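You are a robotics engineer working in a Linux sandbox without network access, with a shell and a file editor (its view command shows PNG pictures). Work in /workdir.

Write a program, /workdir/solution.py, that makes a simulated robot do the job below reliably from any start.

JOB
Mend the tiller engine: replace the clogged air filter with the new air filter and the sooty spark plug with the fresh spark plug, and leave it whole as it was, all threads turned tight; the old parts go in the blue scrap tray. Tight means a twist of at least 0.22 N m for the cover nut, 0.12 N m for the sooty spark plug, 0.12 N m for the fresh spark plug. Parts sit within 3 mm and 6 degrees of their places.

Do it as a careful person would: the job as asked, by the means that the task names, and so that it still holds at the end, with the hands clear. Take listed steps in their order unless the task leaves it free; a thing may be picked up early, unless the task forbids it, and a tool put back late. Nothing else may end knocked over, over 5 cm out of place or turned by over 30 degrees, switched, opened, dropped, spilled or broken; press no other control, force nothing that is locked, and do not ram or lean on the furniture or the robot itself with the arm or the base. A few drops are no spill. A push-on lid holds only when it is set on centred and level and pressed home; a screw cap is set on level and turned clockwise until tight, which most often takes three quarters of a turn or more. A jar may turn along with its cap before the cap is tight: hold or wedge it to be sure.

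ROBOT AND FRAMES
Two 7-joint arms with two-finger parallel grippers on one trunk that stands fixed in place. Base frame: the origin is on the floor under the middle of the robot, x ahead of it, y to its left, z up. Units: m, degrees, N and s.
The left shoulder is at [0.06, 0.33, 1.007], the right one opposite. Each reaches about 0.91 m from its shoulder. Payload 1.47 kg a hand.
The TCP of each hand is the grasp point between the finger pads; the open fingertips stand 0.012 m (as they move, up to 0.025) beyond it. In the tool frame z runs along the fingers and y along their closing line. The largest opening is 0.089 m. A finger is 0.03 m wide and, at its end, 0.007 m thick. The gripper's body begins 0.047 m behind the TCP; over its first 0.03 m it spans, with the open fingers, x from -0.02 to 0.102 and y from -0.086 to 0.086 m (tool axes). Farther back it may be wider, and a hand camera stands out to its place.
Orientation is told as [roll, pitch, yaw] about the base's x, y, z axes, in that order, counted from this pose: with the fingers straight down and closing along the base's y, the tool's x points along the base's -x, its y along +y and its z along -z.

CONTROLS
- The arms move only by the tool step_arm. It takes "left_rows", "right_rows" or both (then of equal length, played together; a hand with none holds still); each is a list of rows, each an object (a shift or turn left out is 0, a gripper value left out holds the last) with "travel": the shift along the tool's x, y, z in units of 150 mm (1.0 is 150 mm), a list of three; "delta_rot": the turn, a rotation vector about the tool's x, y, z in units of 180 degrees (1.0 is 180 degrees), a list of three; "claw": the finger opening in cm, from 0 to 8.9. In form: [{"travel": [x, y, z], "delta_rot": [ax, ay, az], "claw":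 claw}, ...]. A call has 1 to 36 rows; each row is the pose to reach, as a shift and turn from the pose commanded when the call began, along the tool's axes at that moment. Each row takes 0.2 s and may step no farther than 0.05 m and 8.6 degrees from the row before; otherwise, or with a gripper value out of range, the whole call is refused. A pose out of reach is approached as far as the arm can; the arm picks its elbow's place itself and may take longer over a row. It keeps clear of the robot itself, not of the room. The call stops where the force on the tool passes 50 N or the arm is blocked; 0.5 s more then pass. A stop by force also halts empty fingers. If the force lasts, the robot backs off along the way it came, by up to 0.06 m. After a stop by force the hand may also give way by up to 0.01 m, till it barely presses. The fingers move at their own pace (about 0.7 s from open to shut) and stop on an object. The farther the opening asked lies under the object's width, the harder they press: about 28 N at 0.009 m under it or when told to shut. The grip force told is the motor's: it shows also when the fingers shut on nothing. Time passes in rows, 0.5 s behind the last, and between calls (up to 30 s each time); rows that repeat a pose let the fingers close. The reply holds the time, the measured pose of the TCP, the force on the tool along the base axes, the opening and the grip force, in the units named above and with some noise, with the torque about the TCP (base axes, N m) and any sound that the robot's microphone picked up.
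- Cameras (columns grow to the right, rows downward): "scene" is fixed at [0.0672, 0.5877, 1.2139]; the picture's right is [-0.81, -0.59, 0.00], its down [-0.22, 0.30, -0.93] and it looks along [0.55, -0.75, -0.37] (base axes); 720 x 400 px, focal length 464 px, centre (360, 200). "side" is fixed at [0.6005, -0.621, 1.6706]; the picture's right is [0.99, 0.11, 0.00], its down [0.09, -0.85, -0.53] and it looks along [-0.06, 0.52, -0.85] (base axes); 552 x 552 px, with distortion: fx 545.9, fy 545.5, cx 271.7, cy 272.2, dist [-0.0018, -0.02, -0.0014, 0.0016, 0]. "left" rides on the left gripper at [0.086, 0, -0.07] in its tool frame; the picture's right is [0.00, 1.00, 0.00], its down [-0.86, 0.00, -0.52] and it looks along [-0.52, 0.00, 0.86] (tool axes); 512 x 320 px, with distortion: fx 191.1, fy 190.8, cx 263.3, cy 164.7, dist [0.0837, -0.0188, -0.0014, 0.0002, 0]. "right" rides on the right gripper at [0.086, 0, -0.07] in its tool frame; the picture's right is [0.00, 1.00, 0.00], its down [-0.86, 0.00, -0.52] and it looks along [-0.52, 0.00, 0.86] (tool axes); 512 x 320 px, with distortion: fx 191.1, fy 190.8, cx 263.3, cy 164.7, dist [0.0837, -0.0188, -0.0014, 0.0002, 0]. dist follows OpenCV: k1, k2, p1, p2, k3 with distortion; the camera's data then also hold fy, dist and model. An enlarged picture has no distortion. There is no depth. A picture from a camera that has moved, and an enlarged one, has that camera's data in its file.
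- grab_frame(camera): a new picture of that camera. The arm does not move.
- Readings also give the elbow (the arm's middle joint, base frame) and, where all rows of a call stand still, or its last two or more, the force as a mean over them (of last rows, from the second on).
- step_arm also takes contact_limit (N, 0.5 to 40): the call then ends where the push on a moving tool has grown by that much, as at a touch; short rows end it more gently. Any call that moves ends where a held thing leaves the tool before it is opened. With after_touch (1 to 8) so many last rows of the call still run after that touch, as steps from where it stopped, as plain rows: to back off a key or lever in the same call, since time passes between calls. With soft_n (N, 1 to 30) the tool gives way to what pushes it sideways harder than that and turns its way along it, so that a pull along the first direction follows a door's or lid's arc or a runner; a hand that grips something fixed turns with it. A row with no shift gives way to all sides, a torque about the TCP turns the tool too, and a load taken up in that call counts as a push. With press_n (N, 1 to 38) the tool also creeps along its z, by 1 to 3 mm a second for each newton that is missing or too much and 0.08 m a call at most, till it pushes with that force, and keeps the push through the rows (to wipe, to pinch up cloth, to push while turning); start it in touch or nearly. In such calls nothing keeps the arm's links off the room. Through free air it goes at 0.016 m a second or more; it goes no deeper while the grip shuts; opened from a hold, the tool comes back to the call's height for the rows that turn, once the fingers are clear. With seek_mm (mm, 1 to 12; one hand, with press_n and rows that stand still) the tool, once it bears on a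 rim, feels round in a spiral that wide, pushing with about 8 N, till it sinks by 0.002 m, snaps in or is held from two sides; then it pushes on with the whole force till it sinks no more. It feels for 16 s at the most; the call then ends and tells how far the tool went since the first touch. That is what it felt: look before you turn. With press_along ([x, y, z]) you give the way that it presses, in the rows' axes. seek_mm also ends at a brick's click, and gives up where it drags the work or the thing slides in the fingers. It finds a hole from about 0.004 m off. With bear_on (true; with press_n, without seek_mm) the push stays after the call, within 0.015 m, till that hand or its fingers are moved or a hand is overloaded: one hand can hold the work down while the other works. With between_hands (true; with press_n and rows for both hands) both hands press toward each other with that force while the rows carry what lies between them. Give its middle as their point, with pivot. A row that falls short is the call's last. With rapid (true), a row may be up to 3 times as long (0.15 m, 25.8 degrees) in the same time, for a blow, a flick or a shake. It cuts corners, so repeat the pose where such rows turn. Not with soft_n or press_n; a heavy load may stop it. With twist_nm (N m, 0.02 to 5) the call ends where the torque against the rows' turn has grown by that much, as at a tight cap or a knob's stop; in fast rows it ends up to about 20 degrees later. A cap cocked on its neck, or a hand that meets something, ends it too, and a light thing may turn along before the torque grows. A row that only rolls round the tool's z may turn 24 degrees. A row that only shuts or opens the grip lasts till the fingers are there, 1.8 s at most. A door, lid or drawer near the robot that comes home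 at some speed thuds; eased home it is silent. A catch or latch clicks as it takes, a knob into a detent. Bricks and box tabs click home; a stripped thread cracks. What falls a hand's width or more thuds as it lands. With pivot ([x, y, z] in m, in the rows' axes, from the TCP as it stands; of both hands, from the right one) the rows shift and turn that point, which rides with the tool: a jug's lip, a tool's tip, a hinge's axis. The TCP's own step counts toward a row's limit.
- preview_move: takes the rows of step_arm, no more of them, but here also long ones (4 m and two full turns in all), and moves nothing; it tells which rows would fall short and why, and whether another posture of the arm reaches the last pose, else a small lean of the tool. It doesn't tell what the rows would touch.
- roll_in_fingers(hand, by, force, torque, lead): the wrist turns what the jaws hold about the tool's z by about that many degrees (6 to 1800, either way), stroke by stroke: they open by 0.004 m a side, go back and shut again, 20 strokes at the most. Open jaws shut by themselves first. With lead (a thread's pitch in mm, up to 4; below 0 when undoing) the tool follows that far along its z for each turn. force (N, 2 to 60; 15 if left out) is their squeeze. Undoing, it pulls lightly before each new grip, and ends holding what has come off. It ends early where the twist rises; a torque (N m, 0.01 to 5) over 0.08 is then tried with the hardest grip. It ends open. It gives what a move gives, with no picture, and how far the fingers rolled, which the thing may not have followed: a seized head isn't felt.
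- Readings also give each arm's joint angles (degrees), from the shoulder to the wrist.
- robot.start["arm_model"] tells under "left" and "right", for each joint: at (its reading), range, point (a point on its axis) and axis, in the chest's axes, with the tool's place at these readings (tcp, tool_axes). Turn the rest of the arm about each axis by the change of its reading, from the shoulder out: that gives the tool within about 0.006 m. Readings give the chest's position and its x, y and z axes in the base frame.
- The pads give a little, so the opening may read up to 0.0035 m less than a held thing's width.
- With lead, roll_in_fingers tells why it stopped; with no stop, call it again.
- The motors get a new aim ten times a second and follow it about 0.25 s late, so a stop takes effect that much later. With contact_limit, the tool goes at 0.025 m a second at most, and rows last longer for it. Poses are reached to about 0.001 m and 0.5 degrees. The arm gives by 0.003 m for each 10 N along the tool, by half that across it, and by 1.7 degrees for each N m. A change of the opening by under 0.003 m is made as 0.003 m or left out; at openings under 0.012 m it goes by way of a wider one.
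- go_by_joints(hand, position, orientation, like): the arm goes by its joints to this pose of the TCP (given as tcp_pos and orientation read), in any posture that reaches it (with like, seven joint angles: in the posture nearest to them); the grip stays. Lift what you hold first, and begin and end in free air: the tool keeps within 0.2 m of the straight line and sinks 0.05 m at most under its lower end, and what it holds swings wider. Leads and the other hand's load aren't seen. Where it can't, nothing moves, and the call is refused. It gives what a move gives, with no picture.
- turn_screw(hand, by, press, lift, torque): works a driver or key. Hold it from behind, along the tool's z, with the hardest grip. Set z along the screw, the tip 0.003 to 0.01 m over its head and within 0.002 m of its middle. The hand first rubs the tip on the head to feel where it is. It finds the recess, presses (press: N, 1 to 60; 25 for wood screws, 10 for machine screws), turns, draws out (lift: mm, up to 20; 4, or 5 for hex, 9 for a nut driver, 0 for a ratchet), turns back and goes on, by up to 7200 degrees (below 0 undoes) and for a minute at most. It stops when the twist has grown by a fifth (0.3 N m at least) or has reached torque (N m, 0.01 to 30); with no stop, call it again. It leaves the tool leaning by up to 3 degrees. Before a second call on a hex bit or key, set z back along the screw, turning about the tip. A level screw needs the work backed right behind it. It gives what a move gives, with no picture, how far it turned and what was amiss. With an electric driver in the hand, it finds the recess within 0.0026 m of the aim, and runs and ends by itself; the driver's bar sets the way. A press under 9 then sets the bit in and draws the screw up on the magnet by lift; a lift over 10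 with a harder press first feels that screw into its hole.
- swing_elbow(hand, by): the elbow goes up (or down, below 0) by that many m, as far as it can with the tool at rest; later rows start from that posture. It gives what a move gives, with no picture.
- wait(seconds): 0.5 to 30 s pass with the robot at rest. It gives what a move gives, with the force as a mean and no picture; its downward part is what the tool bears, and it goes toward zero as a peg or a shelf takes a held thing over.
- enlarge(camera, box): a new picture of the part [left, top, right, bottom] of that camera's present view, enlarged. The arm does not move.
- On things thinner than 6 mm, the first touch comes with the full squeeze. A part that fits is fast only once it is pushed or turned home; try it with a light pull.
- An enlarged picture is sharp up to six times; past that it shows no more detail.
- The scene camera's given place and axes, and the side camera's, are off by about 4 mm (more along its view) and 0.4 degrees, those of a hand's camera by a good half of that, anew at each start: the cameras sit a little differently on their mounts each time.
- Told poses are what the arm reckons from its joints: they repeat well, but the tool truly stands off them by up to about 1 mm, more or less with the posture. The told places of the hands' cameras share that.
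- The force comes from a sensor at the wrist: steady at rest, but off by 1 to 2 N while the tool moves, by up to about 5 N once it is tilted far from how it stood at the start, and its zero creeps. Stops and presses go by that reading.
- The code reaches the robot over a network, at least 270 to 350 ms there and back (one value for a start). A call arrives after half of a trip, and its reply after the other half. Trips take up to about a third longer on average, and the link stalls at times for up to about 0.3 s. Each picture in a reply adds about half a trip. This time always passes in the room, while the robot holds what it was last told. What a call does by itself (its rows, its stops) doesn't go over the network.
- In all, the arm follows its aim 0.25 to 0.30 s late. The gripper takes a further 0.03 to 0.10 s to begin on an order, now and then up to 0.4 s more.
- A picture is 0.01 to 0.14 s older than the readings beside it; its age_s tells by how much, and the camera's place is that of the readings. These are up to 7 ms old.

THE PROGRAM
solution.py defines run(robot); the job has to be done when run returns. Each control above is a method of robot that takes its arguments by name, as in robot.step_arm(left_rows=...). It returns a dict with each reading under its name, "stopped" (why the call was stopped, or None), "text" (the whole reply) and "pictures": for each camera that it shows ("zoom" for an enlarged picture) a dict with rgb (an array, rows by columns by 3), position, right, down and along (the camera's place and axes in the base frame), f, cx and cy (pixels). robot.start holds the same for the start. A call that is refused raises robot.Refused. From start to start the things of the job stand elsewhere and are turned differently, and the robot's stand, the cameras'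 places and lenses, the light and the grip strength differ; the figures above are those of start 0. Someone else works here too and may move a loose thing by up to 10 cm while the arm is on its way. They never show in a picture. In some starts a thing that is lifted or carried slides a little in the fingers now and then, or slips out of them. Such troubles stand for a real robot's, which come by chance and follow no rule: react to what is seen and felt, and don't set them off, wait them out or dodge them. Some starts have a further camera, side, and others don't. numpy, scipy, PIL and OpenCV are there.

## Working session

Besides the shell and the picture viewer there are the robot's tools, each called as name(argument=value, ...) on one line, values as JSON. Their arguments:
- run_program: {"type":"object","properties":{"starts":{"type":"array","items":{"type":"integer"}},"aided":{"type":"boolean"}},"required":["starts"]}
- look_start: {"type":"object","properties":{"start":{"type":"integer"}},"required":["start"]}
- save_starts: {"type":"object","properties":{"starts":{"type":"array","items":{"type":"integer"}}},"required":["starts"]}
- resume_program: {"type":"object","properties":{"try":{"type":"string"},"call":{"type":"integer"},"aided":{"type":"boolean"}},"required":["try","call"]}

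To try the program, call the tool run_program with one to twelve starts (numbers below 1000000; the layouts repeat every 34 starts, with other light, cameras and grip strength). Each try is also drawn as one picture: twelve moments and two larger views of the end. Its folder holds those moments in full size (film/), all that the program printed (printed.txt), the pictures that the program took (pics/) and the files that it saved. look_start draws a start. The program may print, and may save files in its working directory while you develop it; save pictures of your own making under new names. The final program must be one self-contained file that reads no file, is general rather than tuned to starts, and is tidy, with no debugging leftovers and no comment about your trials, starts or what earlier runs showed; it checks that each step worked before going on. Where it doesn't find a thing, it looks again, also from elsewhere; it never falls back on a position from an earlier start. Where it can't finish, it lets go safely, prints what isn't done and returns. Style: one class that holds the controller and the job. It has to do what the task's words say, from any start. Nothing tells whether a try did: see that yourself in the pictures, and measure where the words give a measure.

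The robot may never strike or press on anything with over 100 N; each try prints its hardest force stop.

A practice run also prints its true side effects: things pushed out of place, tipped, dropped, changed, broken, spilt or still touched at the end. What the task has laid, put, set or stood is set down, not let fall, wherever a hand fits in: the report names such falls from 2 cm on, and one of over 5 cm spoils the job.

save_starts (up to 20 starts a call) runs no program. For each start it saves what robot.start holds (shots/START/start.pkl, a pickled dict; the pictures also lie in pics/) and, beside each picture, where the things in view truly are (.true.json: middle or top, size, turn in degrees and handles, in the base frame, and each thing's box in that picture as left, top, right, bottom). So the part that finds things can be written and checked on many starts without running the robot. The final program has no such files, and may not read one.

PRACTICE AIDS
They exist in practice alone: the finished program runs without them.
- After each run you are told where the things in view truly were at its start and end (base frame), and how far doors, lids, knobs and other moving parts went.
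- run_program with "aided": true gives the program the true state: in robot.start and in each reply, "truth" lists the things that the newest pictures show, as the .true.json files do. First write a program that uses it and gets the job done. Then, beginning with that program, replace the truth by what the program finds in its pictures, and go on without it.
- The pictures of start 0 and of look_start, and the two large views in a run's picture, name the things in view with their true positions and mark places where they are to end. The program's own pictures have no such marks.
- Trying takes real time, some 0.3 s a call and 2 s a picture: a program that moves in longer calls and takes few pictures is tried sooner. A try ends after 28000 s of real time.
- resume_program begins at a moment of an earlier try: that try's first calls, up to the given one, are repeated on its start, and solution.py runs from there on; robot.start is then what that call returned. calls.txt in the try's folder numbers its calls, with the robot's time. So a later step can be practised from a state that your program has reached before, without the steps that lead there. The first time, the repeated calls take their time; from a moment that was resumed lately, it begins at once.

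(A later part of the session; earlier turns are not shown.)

```bash
cd /workdir/dev; cat core.py
```

```text
"""Mend the tiller engine: fit the new air filter and the fresh spark plug, scrap the old ones.

Lengths are in mm, angles in degrees, poses are 4 x 4 matrices in the base frame.
The hand's frame sits between the fingertips: z up to the wrist, x toward the camera,
y along the closing line. A part's frame sits in the middle of its foot, z along its axis.
"""
import itertools

import cv2
import numpy as np
from numpy.linalg import inv, norm
from scipy.spatial.transform import Rotation

NUT, COVER, OLD_FILTER, NEW_FILTER = 'cover nut', 'cover', 'clogged filter', 'new filter'
OLD_PLUG, NEW_PLUG = 'sooty plug', 'fresh plug'
ENGINE, BLOCK, TRAY, LEAFLET = 'engine', 'block', 'tray', 'leaflet'

# A shape is a list of solids: (kind, colour, low corner, high corner).
# The kind is 'box', 'wing', 'hex', 'patch' (a disc without edges) or the axis of a cylinder.
SHAPES = {
    ENGINE: [('box', 'plate', (-61, -40, 0), (61, 190, 4.5)),
             ('box', 'black', (-38, 75, 4), (38, 165, 75)),
             ('box', 'black', (-36.5, 83.5, 75), (36.5, 156.5, 123)),
             ('box', 'grey', (-36.5, 83.5, 123), (36.5, 156.5, 129)),
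             ('x', 'red', (-64, 68, 1), (-38, 172, 105)),
             ('x', 'red', (-85, 80, 13), (-64, 160, 93)),
             ('box', None, (-85, 52, 68), (-68, 80, 102)),
             ('box', 'cream', (42, 75, 60), (80, 165, 125)),
             ('z', 'black', (48, 131, 125), (76, 159, 138)),
             ('box', 'brown', (-27, 160, 65), (27, 190, 122)),
             ('box', None, (-15, -15, 35), (15, 84, 92)),
             ('box', None, (-9, -3, 4), (9, 3, 70)),
             ('z', 'black', (-42, -42, 85), (42, 42, 97)),
             ('z', None, (-3.5, -3.5, 97), (3.5, 3.5, 166))],
    NUT: [('z', 'brass', (-8.7, -8.7, 0), (8.7, 8.7, 9)),
          ('z', 'brass', (-8.7, -8.7, 9), (8.7, 8.7, 9.5)),
          ('z', None, (-4.3, -4.3, 9.5), (4.3, 4.3, 9.6)),
          ('wing', 'brass', (-19, -1.7, 2), (-8, 1.7, 20)), ('wing', 'brass', (8, -1.7, 2), (19, 1.7, 20))],
    COVER: [('z', 'black', (-35, -35, -0.1), (35, 35, 0)),
            ('z', 'black', (-36, -36, 0), (36, 36, 51)),
            ('z', 'black', (-32.5, -32.5, 54.9), (32.5, 32.5, 55)),
            ('z', 'black', (-21.3, -21.3, 55), (21.3, 21.3, 66.9)),
            ('z', 'black', (-21.3, -21.3, 66.9), (21.3, 21.3, 67)),
            ('z', None, (-4.5, -4.5, 67), (4.5, 4.5, 67.1))],
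    OLD_FILTER: [('z', 'brown', (-28, -28, 0), (28, 28, 4)),
                 ('z', 'dirt', (-27, -27, 4), (27, 27, 44)),
                 ('z', 'brown', (-28, -28, 44), (28, 28, 48))],
    NEW_FILTER: [('patch', 'mouth', (-12, -12, -0.1), (12, 12, 0)),
                 ('z', 'orange', (-28, -28, 0), (28, 28, 4)),
                 ('z', 'yellow', (-27, -27, 4), (27, 27, 44)),
                 ('z', 'orange', (-28, -28, 44), (28, 28, 48)),
                 ('patch', 'lid', (-14, -14, 48), (14, 14, 48.1)),
                 ('patch', None, (-6.5, -6.5, 48.1), (6.5, 6.5, 48.2))],
    OLD_PLUG: [('z', 'black', (-7, -7, 0), (7, 7, 13)),
               ('hex', 'brown', (-12, -12, 13), (12, 12, 24)),
               ('z', 'black', (-6.5, -6.5, 24), (6.5, 6.5, 55)),
               ('z', None, (-2.7, -2.7, 55), (2.7, 2.7, 64.5))],
    NEW_PLUG: [('z', None, (-6.6, -6.6, 0), (6.6, 6.6, 10)),
               ('z', None, (-7.5, -7.5, 10), (7.5, 7.5, 13)),
               ('hex', None, (-12, -12, 13), (12, 12, 24)),
               ('z', 'white', (-6.5, -6.5, 24), (6.5, 6.5, 43.5)),
               ('z', 'white', (-6, -6, 43.5), (6, 6, 55)),
               ('z', None, (-2.7, -2.7, 55), (2.7, 2.7, 64.5))],
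    BLOCK: [('box', 'wood', (-25, -25, 0), (25, 25, 23)),
            ('box', 'wood', (-25, -25, 23), (25, 25, 24)),
            ('z', 'black', (-7.5, -7.5, 24), (7.5, 7.5, 24.1))],
    TRAY: [('box', 'blue', (-75, -95, 0), (75, 95, 3)),
           ('box', 'blue', (-75, -95, 3), (-71, 95, 29)), ('box', 'blue', (71, -95, 3), (75, 95, 29)),
           ('box', 'blue', (-71, -95, 3), (71, -91, 29)), ('box', 'blue', (-71, 91, 3), (71, 95, 29))],
    LEAFLET: [('box', 'paper', (0, -210, 0), (3, 210, 297))],
}
WING = [(-1, -1), (-0.6, -1), (1, 0.05), (1, 0.65), (0.55, 1), (-0.1, 0.9), (-1, 0)]    # its outline in its corners
ROUND, PLUGS, SCRAP = (COVER, OLD_FILTER, NEW_FILTER), (OLD_PLUG, NEW_PLUG), (OLD_FILTER, OLD_PLUG)
# The tilts at which a part can come to rest on the bench; lying level, the nut rolls onto a wing.
RESTS = {NUT: (0, 90, 122), COVER: (0, 90, 133, 180), OLD_FILTER: (0, 90), NEW_FILTER: (0, 90, 180),
         OLD_PLUG: (98,), NEW_PLUG: (98,)}
# The turns in which a standing thing is tried against a picture.
TURNS = {ENGINE: range(-30, 31, 15), LEAFLET: range(-32, 33, 8), NUT: range(0, 180, 15), TRAY: range(0, 180, 15),
         BLOCK: range(0, 90, 15), OLD_PLUG: range(0, 60, 15), NEW_PLUG: range(0, 60, 15), **dict.fromkeys(ROUND, [0])}
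# The hand without its fingers: boxes, and the spacing of the points that stand for them.
HAND = [((-26, -50, 72), (26, 50, 110), 10), ((-38, -50, 110), (38, 50, 190), 14),
        ((-57, -17, 105), (-34, 17, 153), 12), ((76, -21, 92), (110, 21, 131), 10),
        ((36, -20, 118), (90, 20, 155), 14), ((-48, -48, 190), (48, 48, 320), 24)]
# A colour is a set of ranges of log ratios: light, red (to green) and blue (to green) against the
# grey bench, and lighter against the surroundings.
COLOURS = {'black': dict(light=(-9, -0.4), red=(-0.08, 0.14), blue=(-0.14, 0.1)),
           'grey': dict(light=(-0.7, 0.1), red=(-0.06, 0.06), blue=(-0.1, 0.06)),
           'plate': dict(light=(-9, -0.2), red=(-0.3, -0.04), blue=(0.0, 0.2)),
           'red': dict(red=(0.35, 9), blue=(-0.3, 0.1)),
           'orange': dict(light=(-1.7, 9), red=(0.42, 9), blue=(-9, -0.35)),
           'yellow': dict(red=(0.03, 0.5), blue=(-9, -0.45)),
           'dirt': dict(light=(-9, -0.5), red=(-0.02, 0.5), blue=(-0.6, 0.04)),
           'brown': dict(light=(-9, -0.3), red=(0.13, 0.5), blue=(-0.35, -0.02)),
           'brass': dict(red=(-0.1, 0.42), blue=(-9, -0.2)),
           'wood': dict(light=(-0.8, 9), red=(0.08, 0.32), blue=(-0.5, -0.17)),
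           'blue': dict(red=(-9, 0), blue=(0.12, 9)),
           'cream': dict(light=(-0.3, 9), red=(-0.03, 0.1), blue=(-0.25, -0.04)),
           'paper': dict(red=(-0.03, 9), blue=(-9, -0.04)),
           'white': dict(lighter=(0.1, 9), red=(-0.08, 0.1), blue=(-0.13, 0.08))}
# Only these patches tell the new filter's ends apart, so a mismatch weighs more: one is orange, the other is not.
TELLTALE = {'lid': ('orange', 5), 'mouth': ('orange', -5)}
SOFTNESS = dict(light=0.15, red=0.04, blue=0.04, lighter=0.12)
# How a standing part is held: fingertips above its foot, its width, the opening to come in with,
# and the turn after which it looks the same to the fingers.
HOLDS = {NUT: (1.5, 18, 32, 180), COVER: (57, 43, 60, 15), OLD_FILTER: (23, 56, 72, 15),
         NEW_FILTER: (23, 56, 72, 15), OLD_PLUG: (13, 21, 34, 60), NEW_PLUG: (13, 21, 34, 60)}
# How a part that has fallen over is held: at which heights along its axis, and the opening to come in with.
FALLEN_HOLDS = {NUT: ((16,), 52), COVER: ((32, 24), 88), OLD_FILTER: ((24,), 72), NEW_FILTER: ((28, 20), 72)}
# Where a part sits in the engine's frame, and how far it has to rise to come clear.
SEATS = {NUT: ((0, 0, 159), 7), COVER: ((0, 0, 92), 74), OLD_FILTER: ((0, 0, 92), 74),
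         NEW_FILTER: ((0, 0, 92), 74), OLD_PLUG: ((0, 120, 123), 9), NEW_PLUG: ((0, 120, 123), 9)}
TIGHT = {NUT: 0.36, NEW_PLUG: 0.22}     # N m, well above what the job asks for
PITCH = 1.25                            # of both threads
STROKES = 18                            # more than either thread needs
BLOCK_FLOOR = 15                        # the foot of a plug that stands in the block
PLUG_LENGTH, PLUG_WAIST = 64.5, 43      # the waist is where a lying plug is taken
PLUG_SAG = 1.4                          # the pads' edges grip it this much farther out
TIPS = 25                               # the fingertips lie this far beyond the TCP
UPPER_ARM, FOREARM = 298, 351
WRIST = 272                             # from the fingertips to the wrist
WRIST_TURN = 150                        # the wrist's free turn to either side
SPARE = 13                              # headroom for a part that has slid down in the fingers
HOPS = sorted(((2 * i + j, 1.73 * j) for i in range(-3, 4) for j in range(-3, 4) if abs(i + j) < 4),
              key=lambda hop: np.hypot(*hop))   # where to feel for a hole
LOW = 40                                # parts are carried this high over the bench, where there is room
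LANE = [(-125, -70, 0), (-125, 230, 0)]  # the way round the front of the engine, in its frame
HOVER = 55                              # the hand looks at a part from this far off
WORKPLACE = (-30, -110, 0)               # the open bench next to the air cleaner, in the engine's frame
BENCH_FRONT = 185                       # the bench ends this far in front of the engine
CAMERA = (86, 0, 95)                    # in the hand's frame
# Where the camera looks down from, taken from the spot of interest, and the hand's pitch there.
VIEWS = [((-20, 0, 420), -18), ((-40, -150, 400), -22), ((120, -20, 400), -22), ((-110, 110, 400), -18),
         ((0, 260, 420), -30), ((130, 170, 420), -25)]
# The score from which a match counts as the thing where it is expected.
SURE = {ENGINE: 0.7, LEAFLET: 0.7, TRAY: 0.75, BLOCK: 0.9, NUT: 0.75, COVER: 0.9, OLD_FILTER: 0.85,
        NEW_FILTER: 0.7, OLD_PLUG: 0.85, NEW_PLUG: 0.58}
PATIENCE = 2400                         # s, after which nothing is tried again


class Mender:
    """Controller and job."""

    def __init__(self, robot):
        self.robot = robot
        self.reading = robot.start
        self.hand = 'right'
        self.claw = 89
        self.bench = 740.0
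        self.places = {}
        self.held = None
        self.in_hand = None
        self.taken_as = None
        self.axes = {}
        self.mount = np.zeros(3)
        self.grey = None

    # ------------------------------------------------------------------ geometry

    @staticmethod
    def frame(position=(0, 0, 0), heading=0, pitch=0, roll=0):
        pose = np.eye(4)
        pose[:3, :3] = Rotation.from_euler('ZYX', [heading, pitch, roll], degrees=True).as_matrix()
        pose[:3, 3] = position
        return pose

    @classmethod
    def raised(cls, pose, by):
        return cls.frame((0, 0, by)) @ pose

    @classmethod
    def backed(cls, pose, by):
        return pose @ cls.frame((0, 0, by))

    @staticmethod
    def carried(pose, points):
        return np.asarray(points, float) @ pose[:3, :3].T + pose[:3, 3]

    @staticmethod
    def wrapped(angle, period=360):
        return (angle + period / 2) % period - period / 2

    @staticmethod
    def heading(pose):
        return np.degrees(np.arctan2(-pose[0, 1], pose[1, 1]))

    @staticmethod
    def lean(pose):
        """How far a pose's axis is tilted, and which way."""
        return np.degrees([np.arccos(np.clip(pose[2, 2], -1, 1)), np.arctan2(pose[1, 2], pose[0, 2])])

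    @staticmethod
    def apart(one, other):
        """Distance and angle between two poses."""
        turn = Rotation.from_matrix(one[:3, :3].T @ other[:3, :3])
        return norm(one[:3, 3] - other[:3, 3]), np.degrees(turn.magnitude())

    @staticmethod
    def surface(kind, low, high, spacing):
        """Points on the surface of a solid."""
        half = np.subtract(high, low) / 2
        ticks = [np.linspace(-h, h, int(2 * h / spacing) + 2) for h in half]
        faces = [[[side * half[i]] if i == axis else ticks[i] for i in range(3)]
                 for axis, side in itertools.product(range(3), (-1, 1))]
        points = np.vstack([np.stack(np.meshgrid(*face), -1).reshape(-1, 3) for face in faces])
        if kind not in ('box', 'wing'):
            across = [1, 2] if kind == 'x' else [0, 1]
            flat = points[:, across]
            points[:, across] *= (np.abs(flat).max(1) / np.maximum(norm(flat, axis=1), 1e-9))[:, None]
        return points + np.add(low, high) / 2

    @classmethod
    def cloud(cls, name, spacing=5):
        return np.vstack([cls.surface(kind, low, high, spacing) for kind, _, low, high in SHAPES[name]])

    @staticmethod
    def distance(name, points):
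        """Distance of points, given in a shape's frame, from that shape."""
        nearest = np.full(len(points), np.inf)
        for kind, _, low, high in SHAPES[name]:
            half = np.subtract(high, low) / 2
            offset = np.abs(points - np.add(low, high) / 2)
            beyond = offset - half
            if kind not in ('box', 'wing'):
                axis = 0 if kind == 'x' else 2
                radial = np.hypot(offset[:, axis - 1], offset[:, axis - 2]) - half[axis - 1]
                beyond = np.column_stack([radial, beyond[:, axis]])
            nearest = np.minimum(nearest, norm(np.maximum(beyond, 0), axis=1) + np.minimum(beyond.max(1), 0))
        return nearest

    @staticmethod
    def finger(opening):
        """The boxes that make up a finger; it draws back as it opens."""
        pad, tip, link = opening / 2, 0.0026 * (opening - 20) ** 2, 54 + 0.36 * opening
        return [((-15.5, pad, tip), (15.5, pad + 7, tip + 45)), ((-8, pad + 7, tip + 4), (8, pad + 14, tip + 45)),
                ((-14, pad, tip + 42), (14, pad + 20, tip + 62)), ((-14, pad, tip + 60), (14, (pad + 20 + link) / 2, 90)),
                ((-14, 40, 80), (14, link, 115))]

    @classmethod
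    def hand_cloud(cls, opening):
        """Points on the hand."""
        finger = np.vstack([cls.surface('box', *box, spacing)
                            for box, spacing in zip(cls.finger(opening), (5, 7, 10, 10, 10))])
        body = np.vstack([cls.surface('box', *box) for box in HAND])
        return np.vstack([finger, finger * (1, -1, 1), body])

    def gaps(self, points, skip=()):
        """The distance of points from each thing on the bench, up to 100."""
        gaps = []
        for name, place in self.places.items():
            local = self.carried(inv(place), points)
            low = np.min([solid[2] for solid in SHAPES[name]], 0) - 100
            high = np.max([solid[3] for solid in SHAPES[name]], 0) + 100
            near = local[((local > low) & (local < high)).all(1) & (name not in skip)]
            gaps.append(self.distance(name, near).min(initial=100))
        return np.array(gaps)

    def load(self, opening):
        """Points on the hand and on what it holds."""
        points = self.hand_cloud(opening)
        if self.held:
            points = np.vstack([points, self.carried(self.in_hand, self.cloud(self.held))])
        return points

    def shoulder(self, hand=None):
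        chest = 1000 * np.array(self.reading['chest position'])
        return chest + (60, 330 if (hand or self.hand) == 'left' else -330, 0)

    def stretch(self, pose, hand=None):
        """What is left of the arm's reach at a pose, and how far the wrist is turned there."""
        wrist = pose[:3, :3].T @ (pose[:3, 3] - self.shoulder(hand)) + (0, 0, WRIST)
< truncated lines 271-656 >
...her, 12) * (1, 1, 0) + (0, 0, self.bench + 15)
        return norm((other - one)[:2]) + 5 * max(45 - self.gaps(points).min(), 0)

    def set_down(self, hands):
        """Lower the held part at the first of some hand poses to which there is a way, and let go."""
        name = self.held
        goal = self.raised(self.travel(self.raised(pose, SPARE) for pose in hands), -SPARE)
        if not self.feel(self.raised(goal, -9), 1.5):
            raise RuntimeError(f'nothing bears the {name}')
        place = self.settled(name, goal @ self.in_hand)
        self.release(self.loose_opening())
        self.places[name] = place
        self.withdraw()

    def park(self):
        """Set the held part down on a free piece of the bench, as near upright as the hand can turn it."""
        name = self.held
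        attitudes = [(self.lean(self.taken_as)[0], 0, self.resting(name, self.taken_as, np.zeros(3)))]
        if name not in PLUGS and self.taken_as[2, 2] < 0.9:
            attitudes += self.attitudes(name, self.in_hand)
        options, here = [], self.pose()[:3, 3]
        for x, y in itertools.product(range(-110, 131, 20), range(-290, -60, 20)):
            spot = self.beside((x, y, 0))
            room = self.gaps(spot + np.outer((10, 40, 80), (0, 0, 1))).min()
            far, bearing = max(norm((spot - self.shoulder())[:2]) - 560, 0), self.bearing(spot)
            cost = 0.1 * self.way_cost(here, spot) - room + 0.4 * far
            for turn in (0, -45, 45, -90, 90, -135, 135) if room > 55 else ():
                way = self.frame(spot, bearing + turn)
                options += [(cost + 0.05 * abs(turn) + 3 * (rest + short), way @ pose) for rest, short, pose in attitudes]

        def handy(hand):
            place = self.settled(name, hand @ self.in_hand)
            if place[2, 2] < 0.9:
                return next(self.free_poses(self.righting_grasps(name, place), (), 18, 120), None)
            return self.stretch(self.frame(place[:3, 3] + (0, 0, 120)))[0] > 20

        self.set_down(filter(handy, self.placings(options)))

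    def drag(self):
        """Pull the plug, held by its ends, along the bench into the open."""
        start, points = self.pose(), self.load(self.width())

        def room(goal):
            gaps = [self.gaps(self.carried(pose, points)).min() for pose in self.line(start, goal, 6)]
            return self.over_bench(goal[:3, 3], 50) and self.within_reach(goal, 175), min(*gaps, 0), np.minimum(gaps, 30).sum()

        goal = max((self.frame(55 * self.frame(heading=way)[:3, 0]) @ start for way in range(0, 360, 15)), key=room)
        self.log('drag', goal[:3, 3] - start[:3, 3], room(goal), self.width())
        self.feel(goal, 4, 6)
        self.release(self.loose_opening())
        self.withdraw()

    def tray_options(self):
        """Poses of the held part in the tray: the filter near a wall, the plug lying or nearly so."""
        name, tray, options = self.held, self.places[TRAY], []
        points, load = self.cloud(name), self.carried(inv(self.in_hand), self.load(self.loose_opening()))
        standing = self.taken_as[2, 2] > 0.9
        leans = (-47, -40, -30, -20) if standing and name in PLUGS else (0, -12, -24, -32)
        for lean, turn in itertools.product(leans, (0, -30, 30, -60, 60, -90, 90)):
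            rocking = np.array((lean / 2 if standing and name in ROUND else 0, 0, 0))
            attitude = self.resting(name, self.frame(pitch=lean) @ self.taken_as, rocking)
            attitude = self.frame((0, 0, -self.carried(attitude, load)[:, 2].min()), self.bearing(tray[:3, 3]) + turn) @ attitude
            for x, y in itertools.product(range(-34, 35, 17), range(-54, 55, 18)):
                pose = self.frame(self.carried(tray, (x, y, 6))) @ attitude
                if self.gaps(self.carried(self.raised(pose, 6), points)).min() > 6:
                    across = self.frame(heading=self.bearing(tray[:3, 3]))[:3, 1] @ tray[:3, :2] @ (x, y)
                    aside = -2 * abs(across) if name in ROUND else 0.2 * np.hypot(x, y)
                    options.append((3 * abs(lean - leans[0]) + 0.1 * abs(turn) + aside, pose))
        return options

    def lay_in_tray(self):
        """Set the held part down in the tray, after a look at the tray from above it."""
        for _ in range(4):
            tray = self.places[TRAY]
            self.travel(self.raised(pose, 50) for pose in self.placings(self.tray_options()))
            self.locate(TRAY)
            if self.apart(tray, self.places[TRAY])[0] < 12:
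                self.places[TRAY] = tray
                break
            if OLD_FILTER in self.places:
                self.places[OLD_FILTER] = self.places[TRAY] @ inv(tray) @ self.places[OLD_FILTER]
        self.set_down(self.placings(self.tray_options()))

    # ------------------------------------------------------------------ the engine's parts

    def beside(self, points):
        """Points given in the engine's frame."""
        return self.carried(self.places[ENGINE], points)

    def over_bench(self, point, margin=0):
        return self.carried(inv(self.places[ENGINE]), point)[0] > margin - BENCH_FRONT

    def seat(self, name):
        """Where a part belongs."""
        seat = self.places[ENGINE] @ self.frame(SEATS[name][0], 90)
        seat[:2, 3] = self.axes.get(SEATS[name][0][:2], seat[:2, 3])
        return seat

    def on_seat(self, name):
        offset = (inv(self.seat(name)) @ self.places[name])[:3, 3]
        return norm(offset[:2]) < 8 and abs(offset[2]) < 12

    def in_tray(self, name):
        middle = self.carried(inv(self.places[TRAY]) @ self.places[name], self.cloud(name).mean(0))
        return (np.abs(middle) < (68, 88, 45)).all()

    def turned_grasp(self, name, side):
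        """The grasp of a threaded part that leaves the wrist the longest stroke away from one side."""
        place = self.places[name]
        height, _, _, period = HOLDS[name]
        end = self.bearing(place[:3, 3]) + side * WRIST_TURN
        heading = end - side * ((side * (end - self.heading(place)) + 3) % period - 3)
        return self.frame(place[:3, 3] + (0, 0, height), heading)

    def wrist_turn(self):
        return self.stretch(self.pose())[1]

    def roll(self, angle, step=22, pitch=0.0, **options):
        """Turn the hand about its own axis; return the angle turned and whether it was stopped."""
        start = self.pose()
        angles = np.linspace(0, angle, int(abs(angle) / step) + 2)[1:]
        stopped = self.play([start @ self.frame((0, 0, pitch * a / 360), a) for a in angles], **options)
        return self.wrist_turn() - self.stretch(start)[1], stopped

    def regrip(self, side):
        """Let go of the threaded part, swing the wrist to one side and grip it again."""
        name = self.held
        self.release(46 if name == NUT else 34)
        self.places[name][:2, 3] = self.seat(name)[:2, 3]
        grasp = self.turned_grasp(name, side)
        self.roll(self.stretch(grasp)[1] - self.wrist_turn())
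        self.settle(grasp)
        if not self.close_on(name):
            raise RuntimeError(f'lost the grip on the {name}')

    def note_level(self, height):
        """Note that the held part stands on its thread at a height above its seat."""
        place = self.frame(self.seat(self.held)[:3, 3] + (0, 0, height), self.heading(self.pose()))
        self.in_hand = inv(self.pose()) @ place

    def comes_free(self):
        """Pull lightly at the held part: lift it clear if it comes, else go back."""
        start = self.pose()
        if not self.feel(self.raised(start, 9), 1.5, 4):
            return True
        self.play([self.raised(self.pose(), start[2, 3] - self.pose()[2, 3])])
        return False

    def grip_threaded(self, name):
        """Grip the nut or the old plug where it sits."""
        self.claw = HOLDS[name][2]
        self.inspect(name, self.stretch(self.turned_grasp(name, -1))[1] + np.array([0, 60, 120]))
        grasp = self.turned_grasp(name, -1)
        self.travel([self.backed(grasp, 35)])
        self.settle(self.backed(grasp, 35))
        if name == NUT:
            self.land(grasp, 8)
            self.log('knob', self.pose()[2, 3] - self.bench)
        elif self.feel(grasp, 4, 4):
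            raise RuntimeError(f'something is in the way of the {name}')
        self.settle(grasp)
        if not self.close_on(name):
            raise RuntimeError(f'the {name} could not be gripped')
        if name != NUT:
            self.square_up()

    def unscrew(self, name):
        """Undo a threaded part and end holding it; the hand's path tells where its axis is."""
        self.grip_threaded(name)
        grips, turned = [], 0.0
        for _ in range(STROKES):
            stroke = WRIST_TURN - self.wrist_turn()
            grips.append(self.pose())
            for _ in range(2):
                turned += self.roll(stroke / 2, pitch=PITCH)[0]
                grips.append(self.pose())
            across = np.array([grip[:2, 1] for grip in grips])
            offsets = [grip[:2, 1] @ grip[:2, 3] for grip in grips]
            self.axes[SEATS[name][0][:2]] = np.linalg.lstsq(across, offsets, rcond=None)[0]
            self.note_level(min(PITCH * turned / 360, 7))
            if turned > 720 and self.comes_free():
                self.note_attitude()
                self.log('free', name, turned, self.seat(name)[:2, 3])
                return
            self.regrip(-1)
        raise RuntimeError(f'the {name} does not come off')

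    def upright_in_hand(self):
        """The hand's pose that stands the held part upright at the origin, with the hand's heading 0."""
        hand = inv(self.in_hand)
        return self.frame(heading=-self.heading(hand)) @ hand

    def over_seat(self, turns):
        """Carry the held part to above its seat; return the hand's pose that has it seated."""
        seat, rise = self.seat(self.held)[:3, 3], SEATS[self.held][1] + SPARE
        poses = [self.frame(seat + (0, 0, rise), self.bearing(seat) + turn) @ self.upright_in_hand() for turn in turns]
        poses = [pose for pose in poses if self.within_reach(pose, 160)]
        if poses and norm((self.pose()[:3, 3] - seat)[:2]) > 110:
            self.carry_low(poses[0], self.gates(self.pose()[:3, 3]))
        return self.raised(self.travel(poses), -rise)

    def screw_in(self):
        """Start the held part on its thread, run it down and tighten it."""
        name = self.held
        home = self.over_seat((WRIST_TURN, 120, 90, 60))
        for shift in (0, 1.5, -1.5, 3, -3):
            self.land(self.raised(home, SEATS[name][1]) @ self.frame((shift, 0, 0)), 8)
            self.log('start', name, shift, self.pose()[2, 3] - home[2, 3])
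            turned = -self.roll(-WRIST_TURN - self.wrist_turn(), 12, PITCH, twist_nm=0.15)[0]
            if not self.comes_free():
                break
            self.roll(turned)
        else:
            raise RuntimeError(f'the {name} does not take on its thread')
        seated = False
        for _ in range(STROKES):
            self.note_level(max(6.4 - PITCH * turned / 360, 0))
            self.regrip(1)
            if seated and self.tighten():
                break
            angle, seated = self.roll(-WRIST_TURN - self.wrist_turn(), 12, PITCH, twist_nm=0.15)
            turned -= angle
        else:
            raise RuntimeError(f'the {name} does not get tight')
        self.log('tight', name, turned)
        self.release(46 if name == NUT else 34)
        self.withdraw()

    def tighten(self):
        """Turn the seated part on in small steps; tell whether the twist has come up to its mark."""
        mark, idle = TIGHT[self.held], self.twist()
        angle, stopped = self.roll(-85, 2.5, PITCH, twist_nm=0.7 * mark)
        twists = [0.0]
        for _ in range(18 if stopped else 0):
            self.roll(-1.8)
            twists.append(self.twist() - idle)
            if np.mean(twists[-2:]) > mark:
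                break
        self.log('tighten', angle, np.array(twists), self.width())
        return np.mean(twists[-2:]) > mark

    def slip_on(self):
        """Lower the held filter or cover over the stud onto its seat."""
        name = self.held
        home = self.over_seat((np.clip(self.wrist_turn(), -120, 120), 0, -90, 90))
        self.settle(self.raised(home, SEATS[name][1] + SPARE))
        for room in (3.5, 3.5, SPARE, SPARE):
            self.feel(self.raised(home, -4), 2.5, 4)
            self.log('slip_on', name, self.pose()[2, 3] - home[2, 3])
            if self.pose()[2, 3] - home[2, 3] < room:
                break
            self.seek(5)
            self.log('seek', name, self.pose()[2, 3] - home[2, 3])
            home[:2, 3] = self.pose()[:2, 3]
        else:
            raise RuntimeError(f'the {name} does not go onto the stud')
        self.release(HOLDS[name][2])
        self.places[name] = self.seat(name)
        self.withdraw()

    def by_waist(self):
        """Whether the plug is held so that the hand can stand it up."""
        tip = self.in_hand[:3, 3]
        return self.in_hand[0, 2] > 0.9 and self.in_hand[2, 2] > 0 and tip[0] < -34 and self.width() < 16

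    def stand_in_block(self):
        """Stand the plug, held from the side, in the block's hole."""
        block = self.places[BLOCK]
        mouth = self.carried(block, (0, 0, 24))
        options = [(abs(turn - 60), self.frame(mouth, self.bearing(mouth) + turn) @ self.upright_in_hand(), 26)
                   for turn in (*range(40, 101, 10), *range(-100, -39, 10))]
        goal, _ = next(self.free_poses(options, [BLOCK], 10, 180), (None, None))
        if goal is None:
            raise RuntimeError('no room for the hand at the block')
        level = self.frame(goal[:3, 3], self.heading(goal))
        hanging = self.travel(self.raised(level, by) for by in (50, 100, 150))
        self.raise_elbow()
        self.travel([self.raised(goal, SPARE)])
        self.log('level', np.round(self.reading[self.hand + '_joint angles']), self.reading[self.hand + '_elbow'])
        for back, aside in HOPS:
            self.land(self.frame(level[:3, :2] @ (-back - PLUG_SAG, aside)) @ goal, 14)
            self.log('block', back, aside, goal[2, 3] - self.pose()[2, 3])
            if goal[2, 3] - self.pose()[2, 3] > 6:
                break
            self.slide(self.raised(self.pose(), 5))
        else:
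            raise RuntimeError('the plug does not go into the block')
        self.release(26)
        self.places[NEW_PLUG] = self.frame(block[:3, 3] + (0, 0, BLOCK_FLOOR), self.heading(goal) + 90)
        self.withdraw()
        self.travel([hanging])
        self.raise_elbow()
        self.log('back', np.round(self.reading[self.hand + '_joint angles']), self.reading[self.hand + '_elbow'])

    def raise_elbow(self):
        if self.reading[self.hand + '_elbow'][2] < self.shoulder()[2] / 1000 + 0.2:
            self.reading = self.robot.swing_elbow(hand=self.hand, by=0.25)
```

```bash
cd /workdir/dev; sed -n 268,470p core.py
```

```text
    def stretch(self, pose, hand=None):
        """What is left of the arm's reach at a pose, and how far the wrist is turned there."""
        wrist = pose[:3, :3].T @ (pose[:3, 3] - self.shoulder(hand)) + (0, 0, WRIST)
        spare = UPPER_ARM + FOREARM - np.hypot(wrist[2], norm(wrist[:2]) - 76)
        return spare, -np.degrees(np.arctan2(wrist[1], wrist[0]))

    def flips_wrist(self, pose):
        """Whether the hand points along the forearm or beyond it, where the wrist may flip over."""
        wrist = self.backed(pose, WRIST)[:3, 3]
        arm = wrist - self.shoulder()
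        cosine = (FOREARM ** 2 + arm @ arm - UPPER_ARM ** 2) / (2 * FOREARM * norm(arm))
        forearm = np.arccos(min(cosine, 1)) - np.arcsin(arm[2] / norm(arm))
        inward, aside, up = self.frame(heading=-self.bearing(wrist))[:3, :3] @ pose[:3, 2]
        return abs(aside) < 0.45 and np.degrees(np.arctan2(up, -inward) - forearm) < 8

    def within_reach(self, pose, turn=WRIST_TURN):
        spare, turned = self.stretch(pose)
        return spare > 6 and abs(turned) <= turn and not self.flips_wrist(pose)

    def bearing(self, point):
        away = np.asarray(point)[:2] - self.shoulder()[:2]
        return np.degrees(np.arctan2(away[1], away[0]))

    # ------------------------------------------------------------------ moving

    def pose(self):
        """The hand's measured pose."""
        roll, pitch, yaw = self.reading[self.hand + '_orientation']
        tcp = self.frame(1000 * np.array(self.reading[self.hand + '_tcp_pos']), yaw, pitch, roll)
        return tcp @ self.frame((0, 0, -TIPS), 180)

    def width(self):
        return 1000 * self.reading[self.hand + '_width']

    def twist(self):
        return self.reading[self.hand + '_moment'][2]

    def rows(self, poses):
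        """The controller's rows for some poses; a turn counts on past half a circle."""
        start, rows, last = inv(self.backed(self.pose(), TIPS)), [], np.zeros(3)
        for pose in poses:
            step = start @ self.backed(pose, TIPS)
            turn = Rotation.from_matrix(step[:3, :3]).as_rotvec() / np.pi
            last = turn * (1 - 2 / norm(turn)) if norm(turn - last) > 1 and turn.any() else turn
            rows.append({'travel': (step[:3, 3] * (1, -1, -1) / 150).tolist(),
                         'delta_rot': (last * (1, -1, -1)).tolist(), 'claw': self.claw / 10})
        return {self.hand + '_rows': rows}

    def play(self, poses, **options):
        """Go through poses; tell whether the move was stopped."""
        for first in range(0, len(poses), 36):
            self.reading = self.robot.step_arm(**self.rows(poses[first:first + 36]), **options)
            if self.held and (self.width() < 3 or 'left the tool' in (self.reading['stopped'] or '')):
                name, self.held = self.held, None
                raise InterruptedError(f'the {name} has slipped from the fingers')
            if self.reading['stopped']:
                return True
        return False

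    def line(self, start, goal, step=35.0, turn=7.5, long_way=False):
        """Poses from start to goal; the heading turns the short way round or the long way."""
        swing = self.wrapped(self.heading(goal) - self.heading(start))
        rest = Rotation.from_matrix(start[:3, :3].T @ self.frame(heading=-swing)[:3, :3] @ goal[:3, :3])
        swing -= 360 * np.sign(swing) * long_way
        shift = goal[:3, 3] - start[:3, 3]
        count = int(max(norm(shift) / step, np.hypot(swing, np.degrees(rest.magnitude())) / turn)) + 1
        poses = []
        for share in np.arange(1, count + 1) / count:
            pose = self.frame(start[:3, 3] + share * shift, share * swing)
            pose[:3, :3] = pose[:3, :3] @ start[:3, :3] @ Rotation.from_rotvec(share * rest.as_rotvec()).as_matrix()
            poses.append(pose)
        return poses

    def slide(self, goal, step=35.0):
        """A straight move through free air."""
        self.follow(self.line(self.pose(), goal, step))

    def settle(self, goal):
        """Go to a pose nearby as exactly as the arm can."""
        for _ in range(4):
            error = inv(goal) @ self.pose()
            if norm(error[:2, 3]) < 0.45 and abs(error[2, 3]) < 1 and self.apart(goal, self.pose())[1] < 0.4:
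                break
            self.slide(goal)

    def feel(self, goal, step=1.2, force=3):
        """Go slowly toward a pose; tell whether something was met."""
        return self.play(self.line(self.pose(), goal, step), contact_limit=force)

    def set_claw(self, opening):
        self.claw = opening
        self.play([self.pose()])

    def land(self, goal, beyond, along=None):
        """Come down on a pose: briskly at first, then by feel; tell whether something was met."""
        along = along or self.raised
        if self.feel(along(goal, 4), 3, 4):
            goal = along(goal, self.apart(goal, self.pose())[0])
        self.settle(along(goal, 3.5))
        return self.feel(along(goal, -beyond))

    def seek(self, radius):
        """Press down lightly and feel round for the hole."""
        down = self.pose()[2, :3] * (-1, 1, 1)
        self.play([self.pose()] * 3, press_n=8, seek_mm=radius, press_along=down.tolist())

    def drawn_in(self, pose):
        """A pose drawn toward the shoulder as far as the arm's reach asks."""
        outward = self.frame(heading=self.bearing(pose[:3, 3]))[:3, 0]
        for _ in range(4):
            pose = self.frame(outward * min(self.stretch(pose)[0] - 5, 0)) @ pose
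        return pose

    def joined(self, stops, step=35.0, turn=7.5):
        """Poses along the lines from stop to stop."""
        return [pose for one, other in zip(stops, stops[1:]) if max(self.apart(one, other)) > 0.01
                for pose in self.line(one, other, step, turn)]

    def route(self, goal):
        """A clear way to a pose, as low as may be, or None."""
        start = self.pose()
        points = self.load(max(self.width(), self.claw))

        def gaps(pose):
            placed = self.carried(pose, points)
            return np.append(self.gaps(placed), placed[:, 2].min() - self.bench)

        ends = [(end, gaps(end) - 1.5) for end in (start, goal)]

        def clear(stops, growth=0.0):
            for pose in self.joined(stops, 12, 8):
                needed = np.min([gap + growth * self.apart(end, pose)[0] for end, gap in ends], 0)
                if (gaps(pose) < np.minimum(needed, 16 if growth else 6)).any():
                    return False
            return True

        def lifted(pose, height):
            return self.drawn_in(self.raised(pose, height - pose[2, 3])) if height > pose[2, 3] else pose

        long_way = any(abs(self.stretch(pose)[1]) > 176 for pose in self.line(start, goal, 12, 5))
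        heights = [0, *np.arange(max(start[2, 3], goal[2, 3]), self.bench + 400, 25)]
        for first, height in itertools.product((start, self.backed(start, HOVER)), heights):
            up, over = lifted(first, height), lifted(goal, height)
            across = [up, *map(self.drawn_in, self.line(up, over, long_way=long_way)[:-1]), over]
            if clear(across, 0.1) and clear([start, first, up]) and clear([over, goal]):
                poses = self.joined([start, first, *across, goal]) or [goal]
                sample = poses[::-(len(poses) // 36 + 1)][::-1]
                return poses if 'every row is in reach' in self.robot.preview_move(**self.rows(sample))['text'] else None
        return None

    def follow(self, poses):
        if self.play(poses):
            raise RuntimeError('the hand was stopped: ' + self.reading['stopped'])

    def travel(self, goals):
        """Go to the first of some poses to which there is a way, backing out first if need be; return it."""
        goals = list(itertools.islice(goals, 10))
        for hemmed_in in (False, True):
            if hemmed_in:
                self.feel(self.backed(self.pose(), HOVER), 4, 5)
            for goal in goals:
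                poses = self.route(goal)
                if poses:
                    self.follow(poses)
                    return goal
        raise RuntimeError('no clear way for the hand')

    # ------------------------------------------------------------------ taking and putting

    def free_poses(self, options, skip=(), margin=4, turn=WRIST_TURN):
        """Of (cost, hand pose, opening) options, the cheapest first, those with room and in reach."""
        clouds = {}
        for _, pose, opening in sorted(options, key=lambda option: option[0]):
            path = [self.backed(pose, by) for by in (0, HOVER / 2, HOVER)]
            if self.within_reach(path[0], turn) and self.within_reach(path[-1], turn):
                if opening not in clouds:
                    clouds[opening] = self.hand_cloud(opening)
                points = np.vstack([self.carried(stop, clouds[opening]) for stop in path])
                if points[:, 2].min() > self.bench - 1.5 and self.gaps(points, skip).min() >= margin:
                    yield pose, opening

    def leaning(self, spot, heading, pitch):
        """The hand's pose that has the lowest part of its fingertips at a spot."""
        rise = (0, 0, 3.5 * abs(np.sin(np.radians(pitch))))
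        return self.frame(spot + rise, heading, pitch) @ self.frame((-12 * np.sign(pitch), 0, 0))

    def standing_grasps(self, name, place):
        """Ways to take a standing part: upright and square to it if possible, else leaning along the pads."""
        height, _, opening, period = HOLDS[name]
        now = self.heading(self.pose())
        for turn, pitch in itertools.product(range(0, 360, 15), (0, -12, 12, -24, 24, -36, 36, -46, 46)):
            heading, skew = self.heading(place) + turn, abs(self.wrapped(turn, period))
            pose = self.leaning(place[:3, 3] + (0, 0, height), heading, pitch)
            cost = 10 * abs(pitch) + 0.1 * abs(self.wrapped(heading - now)) + 0.15 * abs(self.stretch(pose)[1])
            if skew <= 30:
                yield cost + 3 * skew, pose, opening
            elif skew == 90:    # by the nut's wings, just to move it
                yield cost + 500, pose, FALLEN_HOLDS[name][1]

    def waist_grasps(self, place):
        """Ways to take the lying plug from the side so that it can be stood up."""
        _, heading = self.lean(place)
        options = []
```

```bash
cd /workdir/dev; sed -n 470,660p core.py
```

```text
        options = []
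        for station, pitch in itertools.product((PLUG_WAIST, PLUG_WAIST - 3, PLUG_WAIST + 3), (18, 10)):
            pose = self.frame(self.carried(place, (0, 0, station)), heading, pitch)
            pose[2, 3] = self.bench + 15.5 * np.sin(np.radians(pitch))
            options.append((abs(station - PLUG_WAIST) + abs(pitch - 18), pose, 24))
        return options

    def shifting_grasps(self, place):
        """Ways to take the lying plug that are good enough to move it."""
        _, heading = self.lean(place)
        for pitch in (0, -15, 15, -30, 30, -40, 40):
            lean = np.radians(pitch)
            for turn, station in itertools.product((0, 180), (43, 30, 18, 10, 52)):
                pose = self.frame(self.carried(place, (0, 0, station)), heading + turn, pitch)
                pose[2, 3] = self.bench + 15.5 * abs(np.sin(lean))
                yield abs(pitch) + abs(station - 43), pose, 24 if station > 42 else 32
            middle = np.append(self.carried(place, (0, 0, PLUG_LENGTH / 2))[:2], self.bench)
            for turn, slope, shift in itertools.product((-90, 90), (0, 10), (0,) if pitch else (0, -9, 9)):
                sloped = self.frame(middle + (0, 0, 0.75 * slope), heading, slope)
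                pose = sloped @ self.leaning(np.zeros(3), turn, pitch) @ self.frame((shift, 0, -7.5))
                yield 60 + abs(pitch) + abs(shift) - slope, pose, 74

    def attitudes(self, name, in_hand):
        """How a part can be set down by pitching the hand: its tilt at rest, the shortfall from that, and its pose."""
        lean, hand = np.degrees(np.arctan2(in_hand[0, 2], in_hand[2, 2])), self.hand_cloud(FALLEN_HOLDS[name][1] - 14)
        for rest, side, short in itertools.product(RESTS[name], (-1, 1), (0, 12, 24)):
            pitch = self.wrapped(side * (rest + short) - lean)
            if -62 < pitch < 46:
                pose = self.resting(name, self.frame(pitch=pitch) @ in_hand, np.zeros(3))
                if self.carried(pose @ inv(in_hand), hand)[:, 2].min() > -1:
                    yield rest, short, pose

    def fallen_grasps(self, name, place, righting):
        """Ways to take a part that has fallen over, across its axis: to turn it nearer upright, or just to move it."""
        tilt, way = self.lean(place)
        stations, opening = FALLEN_HOLDS[name]
        pitches = (30, 36, 45, -36, -46, -56) if righting else (0, -15, 15, -30, 30, -46, 46)
        for station, pitch, turn in itertools.product(stations, pitches, (0, 180)):
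            spot = self.carried(place, (0, 0, station))
            spot[2] = max(spot[2] - 19, self.bench)
            pose = self.leaning(spot, way + turn, pitch)
            rest, short, _ = min(self.attitudes(name, inv(pose) @ place), key=lambda way: way[:2], default=(180, 0, 0))
            if rest < tilt - 20 or not righting:
                for spin in range(0, 180, 30) if tilt > 170 else (0,):
                    spun = self.turned(name, place, spin) @ inv(place) @ pose
                    yield righting * (rest + short) + 0.3 * abs(pitch) + 0.1 * abs(self.stretch(spun)[1]), spun, opening
            if name in ROUND and abs(tilt - 90) < 5 and not righting:
                spot[:2] = self.middle(name, place)[:2]
                yield 20 + 0.3 * abs(pitch), self.leaning(spot, way + turn + 90, pitch), opening

    def righting_grasps(self, name, place):
        return self.waist_grasps(place) if name in PLUGS else self.fallen_grasps(name, place, True)

    def grasps(self, name):
        """The free ways to take a part, the best first."""
        place = self.places[name]
        if place[2, 2] > 0.9:
            options = list(self.standing_grasps(name, place))
            return itertools.chain(self.free_poses(options, [name], 6), self.free_poses(options, [name], 2))
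        righting = () if name in SCRAP else self.righting_grasps(name, place)
        shifting = self.shifting_grasps(place) if name in PLUGS else self.fallen_grasps(name, place, False)
        return itertools.chain(self.free_poses(righting, [name], 3, 175), self.free_poses(shifting, [name], 2))

    def hover(self, name):
        """Bring the open hand before a part that is seen to be there; return the grasp."""
        for looks in range(7):
            grasps = list(itertools.islice(self.grasps(name), 10))
            for grasp, self.claw in grasps if looks else ():
                gap, angle = self.apart(self.backed(grasp, HOVER), self.pose())
                if gap < 12 and angle < 10:
                    return grasp
            for grasp, self.claw in grasps:
                poses = self.route(self.backed(grasp, HOVER))
                if poses:
                    break
            else:
                raise RuntimeError(f'no way to take the {name}')
            self.follow(poses)
            self.locate(name)
        raise RuntimeError(f'the {name} is never where it was seen')

    def gripped_square(self, name):
        return -4 < self.width() - HOLDS[name][1] < 5

    def close_on(self, name, anyhow=False):
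        """Shut the fingers; tell whether they hold something of the expected width."""
        opening = self.claw
        self.set_claw(0)
        self.log('  shut', self.width())
        if not (max(opening - 26, 4) < self.width() < opening + 1 if anyhow else self.gripped_square(name)):
            self.set_claw(opening)
            return False
        self.held, self.in_hand = name, inv(self.pose()) @ self.places.pop(name)
        return True

    def square_up(self):
        """Turn the fingers round a plug's hexagon till they lie on its flats."""
        skew = 30 - np.degrees(np.arccos(min(self.width() / 24, 1)))
        for turn in (skew, -2 * skew, skew + 30):
            if self.width() > 21.7:
                name = self.held
                self.release(HOLDS[name][2])
                self.roll(turn)
                self.places[name] = self.frame(self.places[name][:3, 3], self.heading(self.pose()))
                if not self.close_on(name):
                    raise RuntimeError(f'lost the grip on the {name}')

    def release(self, opening):
        """Open the fingers, and note where the part stays."""
        name, self.held = self.held, None
        self.places[name] = self.pose() @ self.in_hand
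        self.set_claw(opening)

    def withdraw(self):
        self.slide(self.backed(self.pose(), HOVER))

    def take(self, name):
        """Grip a loose part."""
        for _ in range(4):
            grasp = self.hover(name)
            place = self.places[name]
            self.settle(self.backed(grasp, 35))
            if place[2, 2] > 0.9 or name in ROUND:
                arrived = not self.feel(grasp, 4, 4)
            else:
                arrived = self.land(grasp, 6, self.backed) and (inv(grasp) @ self.pose())[2, 3] < 5
                self.slide(self.backed(self.pose(), 0.8))
            if arrived and self.close_on(name, anyhow=True):
                self.in_hand[1, 3] = (inv(grasp) @ place)[1, 3]
                if name == NEW_PLUG and place[2, 2] > 0.9:
                    self.square_up()
                self.note_attitude()
                return
            self.log('missed', name, arrived, self.width(), (inv(grasp) @ self.pose())[:3, 3])
            self.slide(self.backed(grasp, HOVER))
        raise RuntimeError(f'the {name} could not be gripped')

    def note_attitude(self):
        """Remember how the part lay when it was gripped, apart from the hand's heading."""
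        self.taken_as = self.frame(heading=-self.heading(self.pose())) @ self.pose() @ self.in_hand

    def resting(self, name, pose, spot):
        """A pose shifted so that the part rests with its middle over a spot."""
        points = self.carried(pose, self.cloud(name))
        return self.frame(spot - np.append(points.mean(0)[:2], points[:, 2].min())) @ pose

    def placings(self, options):
        """Of (cost, pose) options for the held part, the hand's poses that have room, the cheapest first."""
        hands = [(cost, pose @ inv(self.in_hand), self.loose_opening()) for cost, pose in options]
        return (pose for pose, _ in self.free_poses(hands, margin=2))

    def loose_opening(self):
        return self.width() + 12

    def carry_low(self, hand, spots):
        """Bring the held part low over the first of some spots with room above it, the hand turned as in a pose."""
        points, part = self.load(self.width()), hand @ self.in_hand
        for spot in spots:
            low = self.resting(self.held, part, np.append(spot[:2], self.bench + LOW)) @ inv(self.in_hand)
            if self.within_reach(low, 170) and self.over_bench(low[:3, 3], 50):
                column = self.line(self.raised(low, hand[2, 3] - low[2, 3]), low, 25)
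                room = self.gaps(np.vstack([self.carried(pose, points) for pose in column])).min()
                poses = room > 12 and self.route(low)
                if poses:
                    self.log('low', self.held, self.carried(inv(self.places[ENGINE]), spot).round(), round(max(p[2, 3] for p in poses) - low[2, 3]))
                    self.follow(poses)
                    return

    def pass_engine(self):
        """Carry the held part low round the front of the engine, the camera ahead."""
        for spot in self.beside(LANE):
            self.carry_low(self.frame(heading=90 - self.heading(self.pose())) @ self.pose(), [spot])

    def gates(self, toward):
        """Spots round the held part's seat: first those close by, on the way to a point and with bare bench below."""
        seat = np.append(self.seat(self.held)[:2, 3], self.bench)

        def cost(step):
            cramped = max(62 - self.gaps([seat + step]).min(), 0)
            return 2 * norm(step) + 0.5 * self.way_cost(seat + step, toward) + 5 * cramped + max(-step[0], 0)

        steps = [radius * self.frame(heading=way)[:3, 0] for radius in range(90, 151, 12) for way in range(0, 360, 15)]
        return [seat + step for step in sorted(steps, key=cost)]

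    def way_cost(self, one, other):
        """The length of the way between two spots, and more if it leads over things on which a part would topple."""
        points = np.linspace(one, other, 12) * (1, 1, 0) + (0, 0, self.bench + 15)
        return norm((other - one)[:2]) + 5 * max(45 - self.gaps(points).min(), 0)

    def set_down(self, hands):
        """Lower the held part at the first of some hand poses to which there is a way, and let go."""
```

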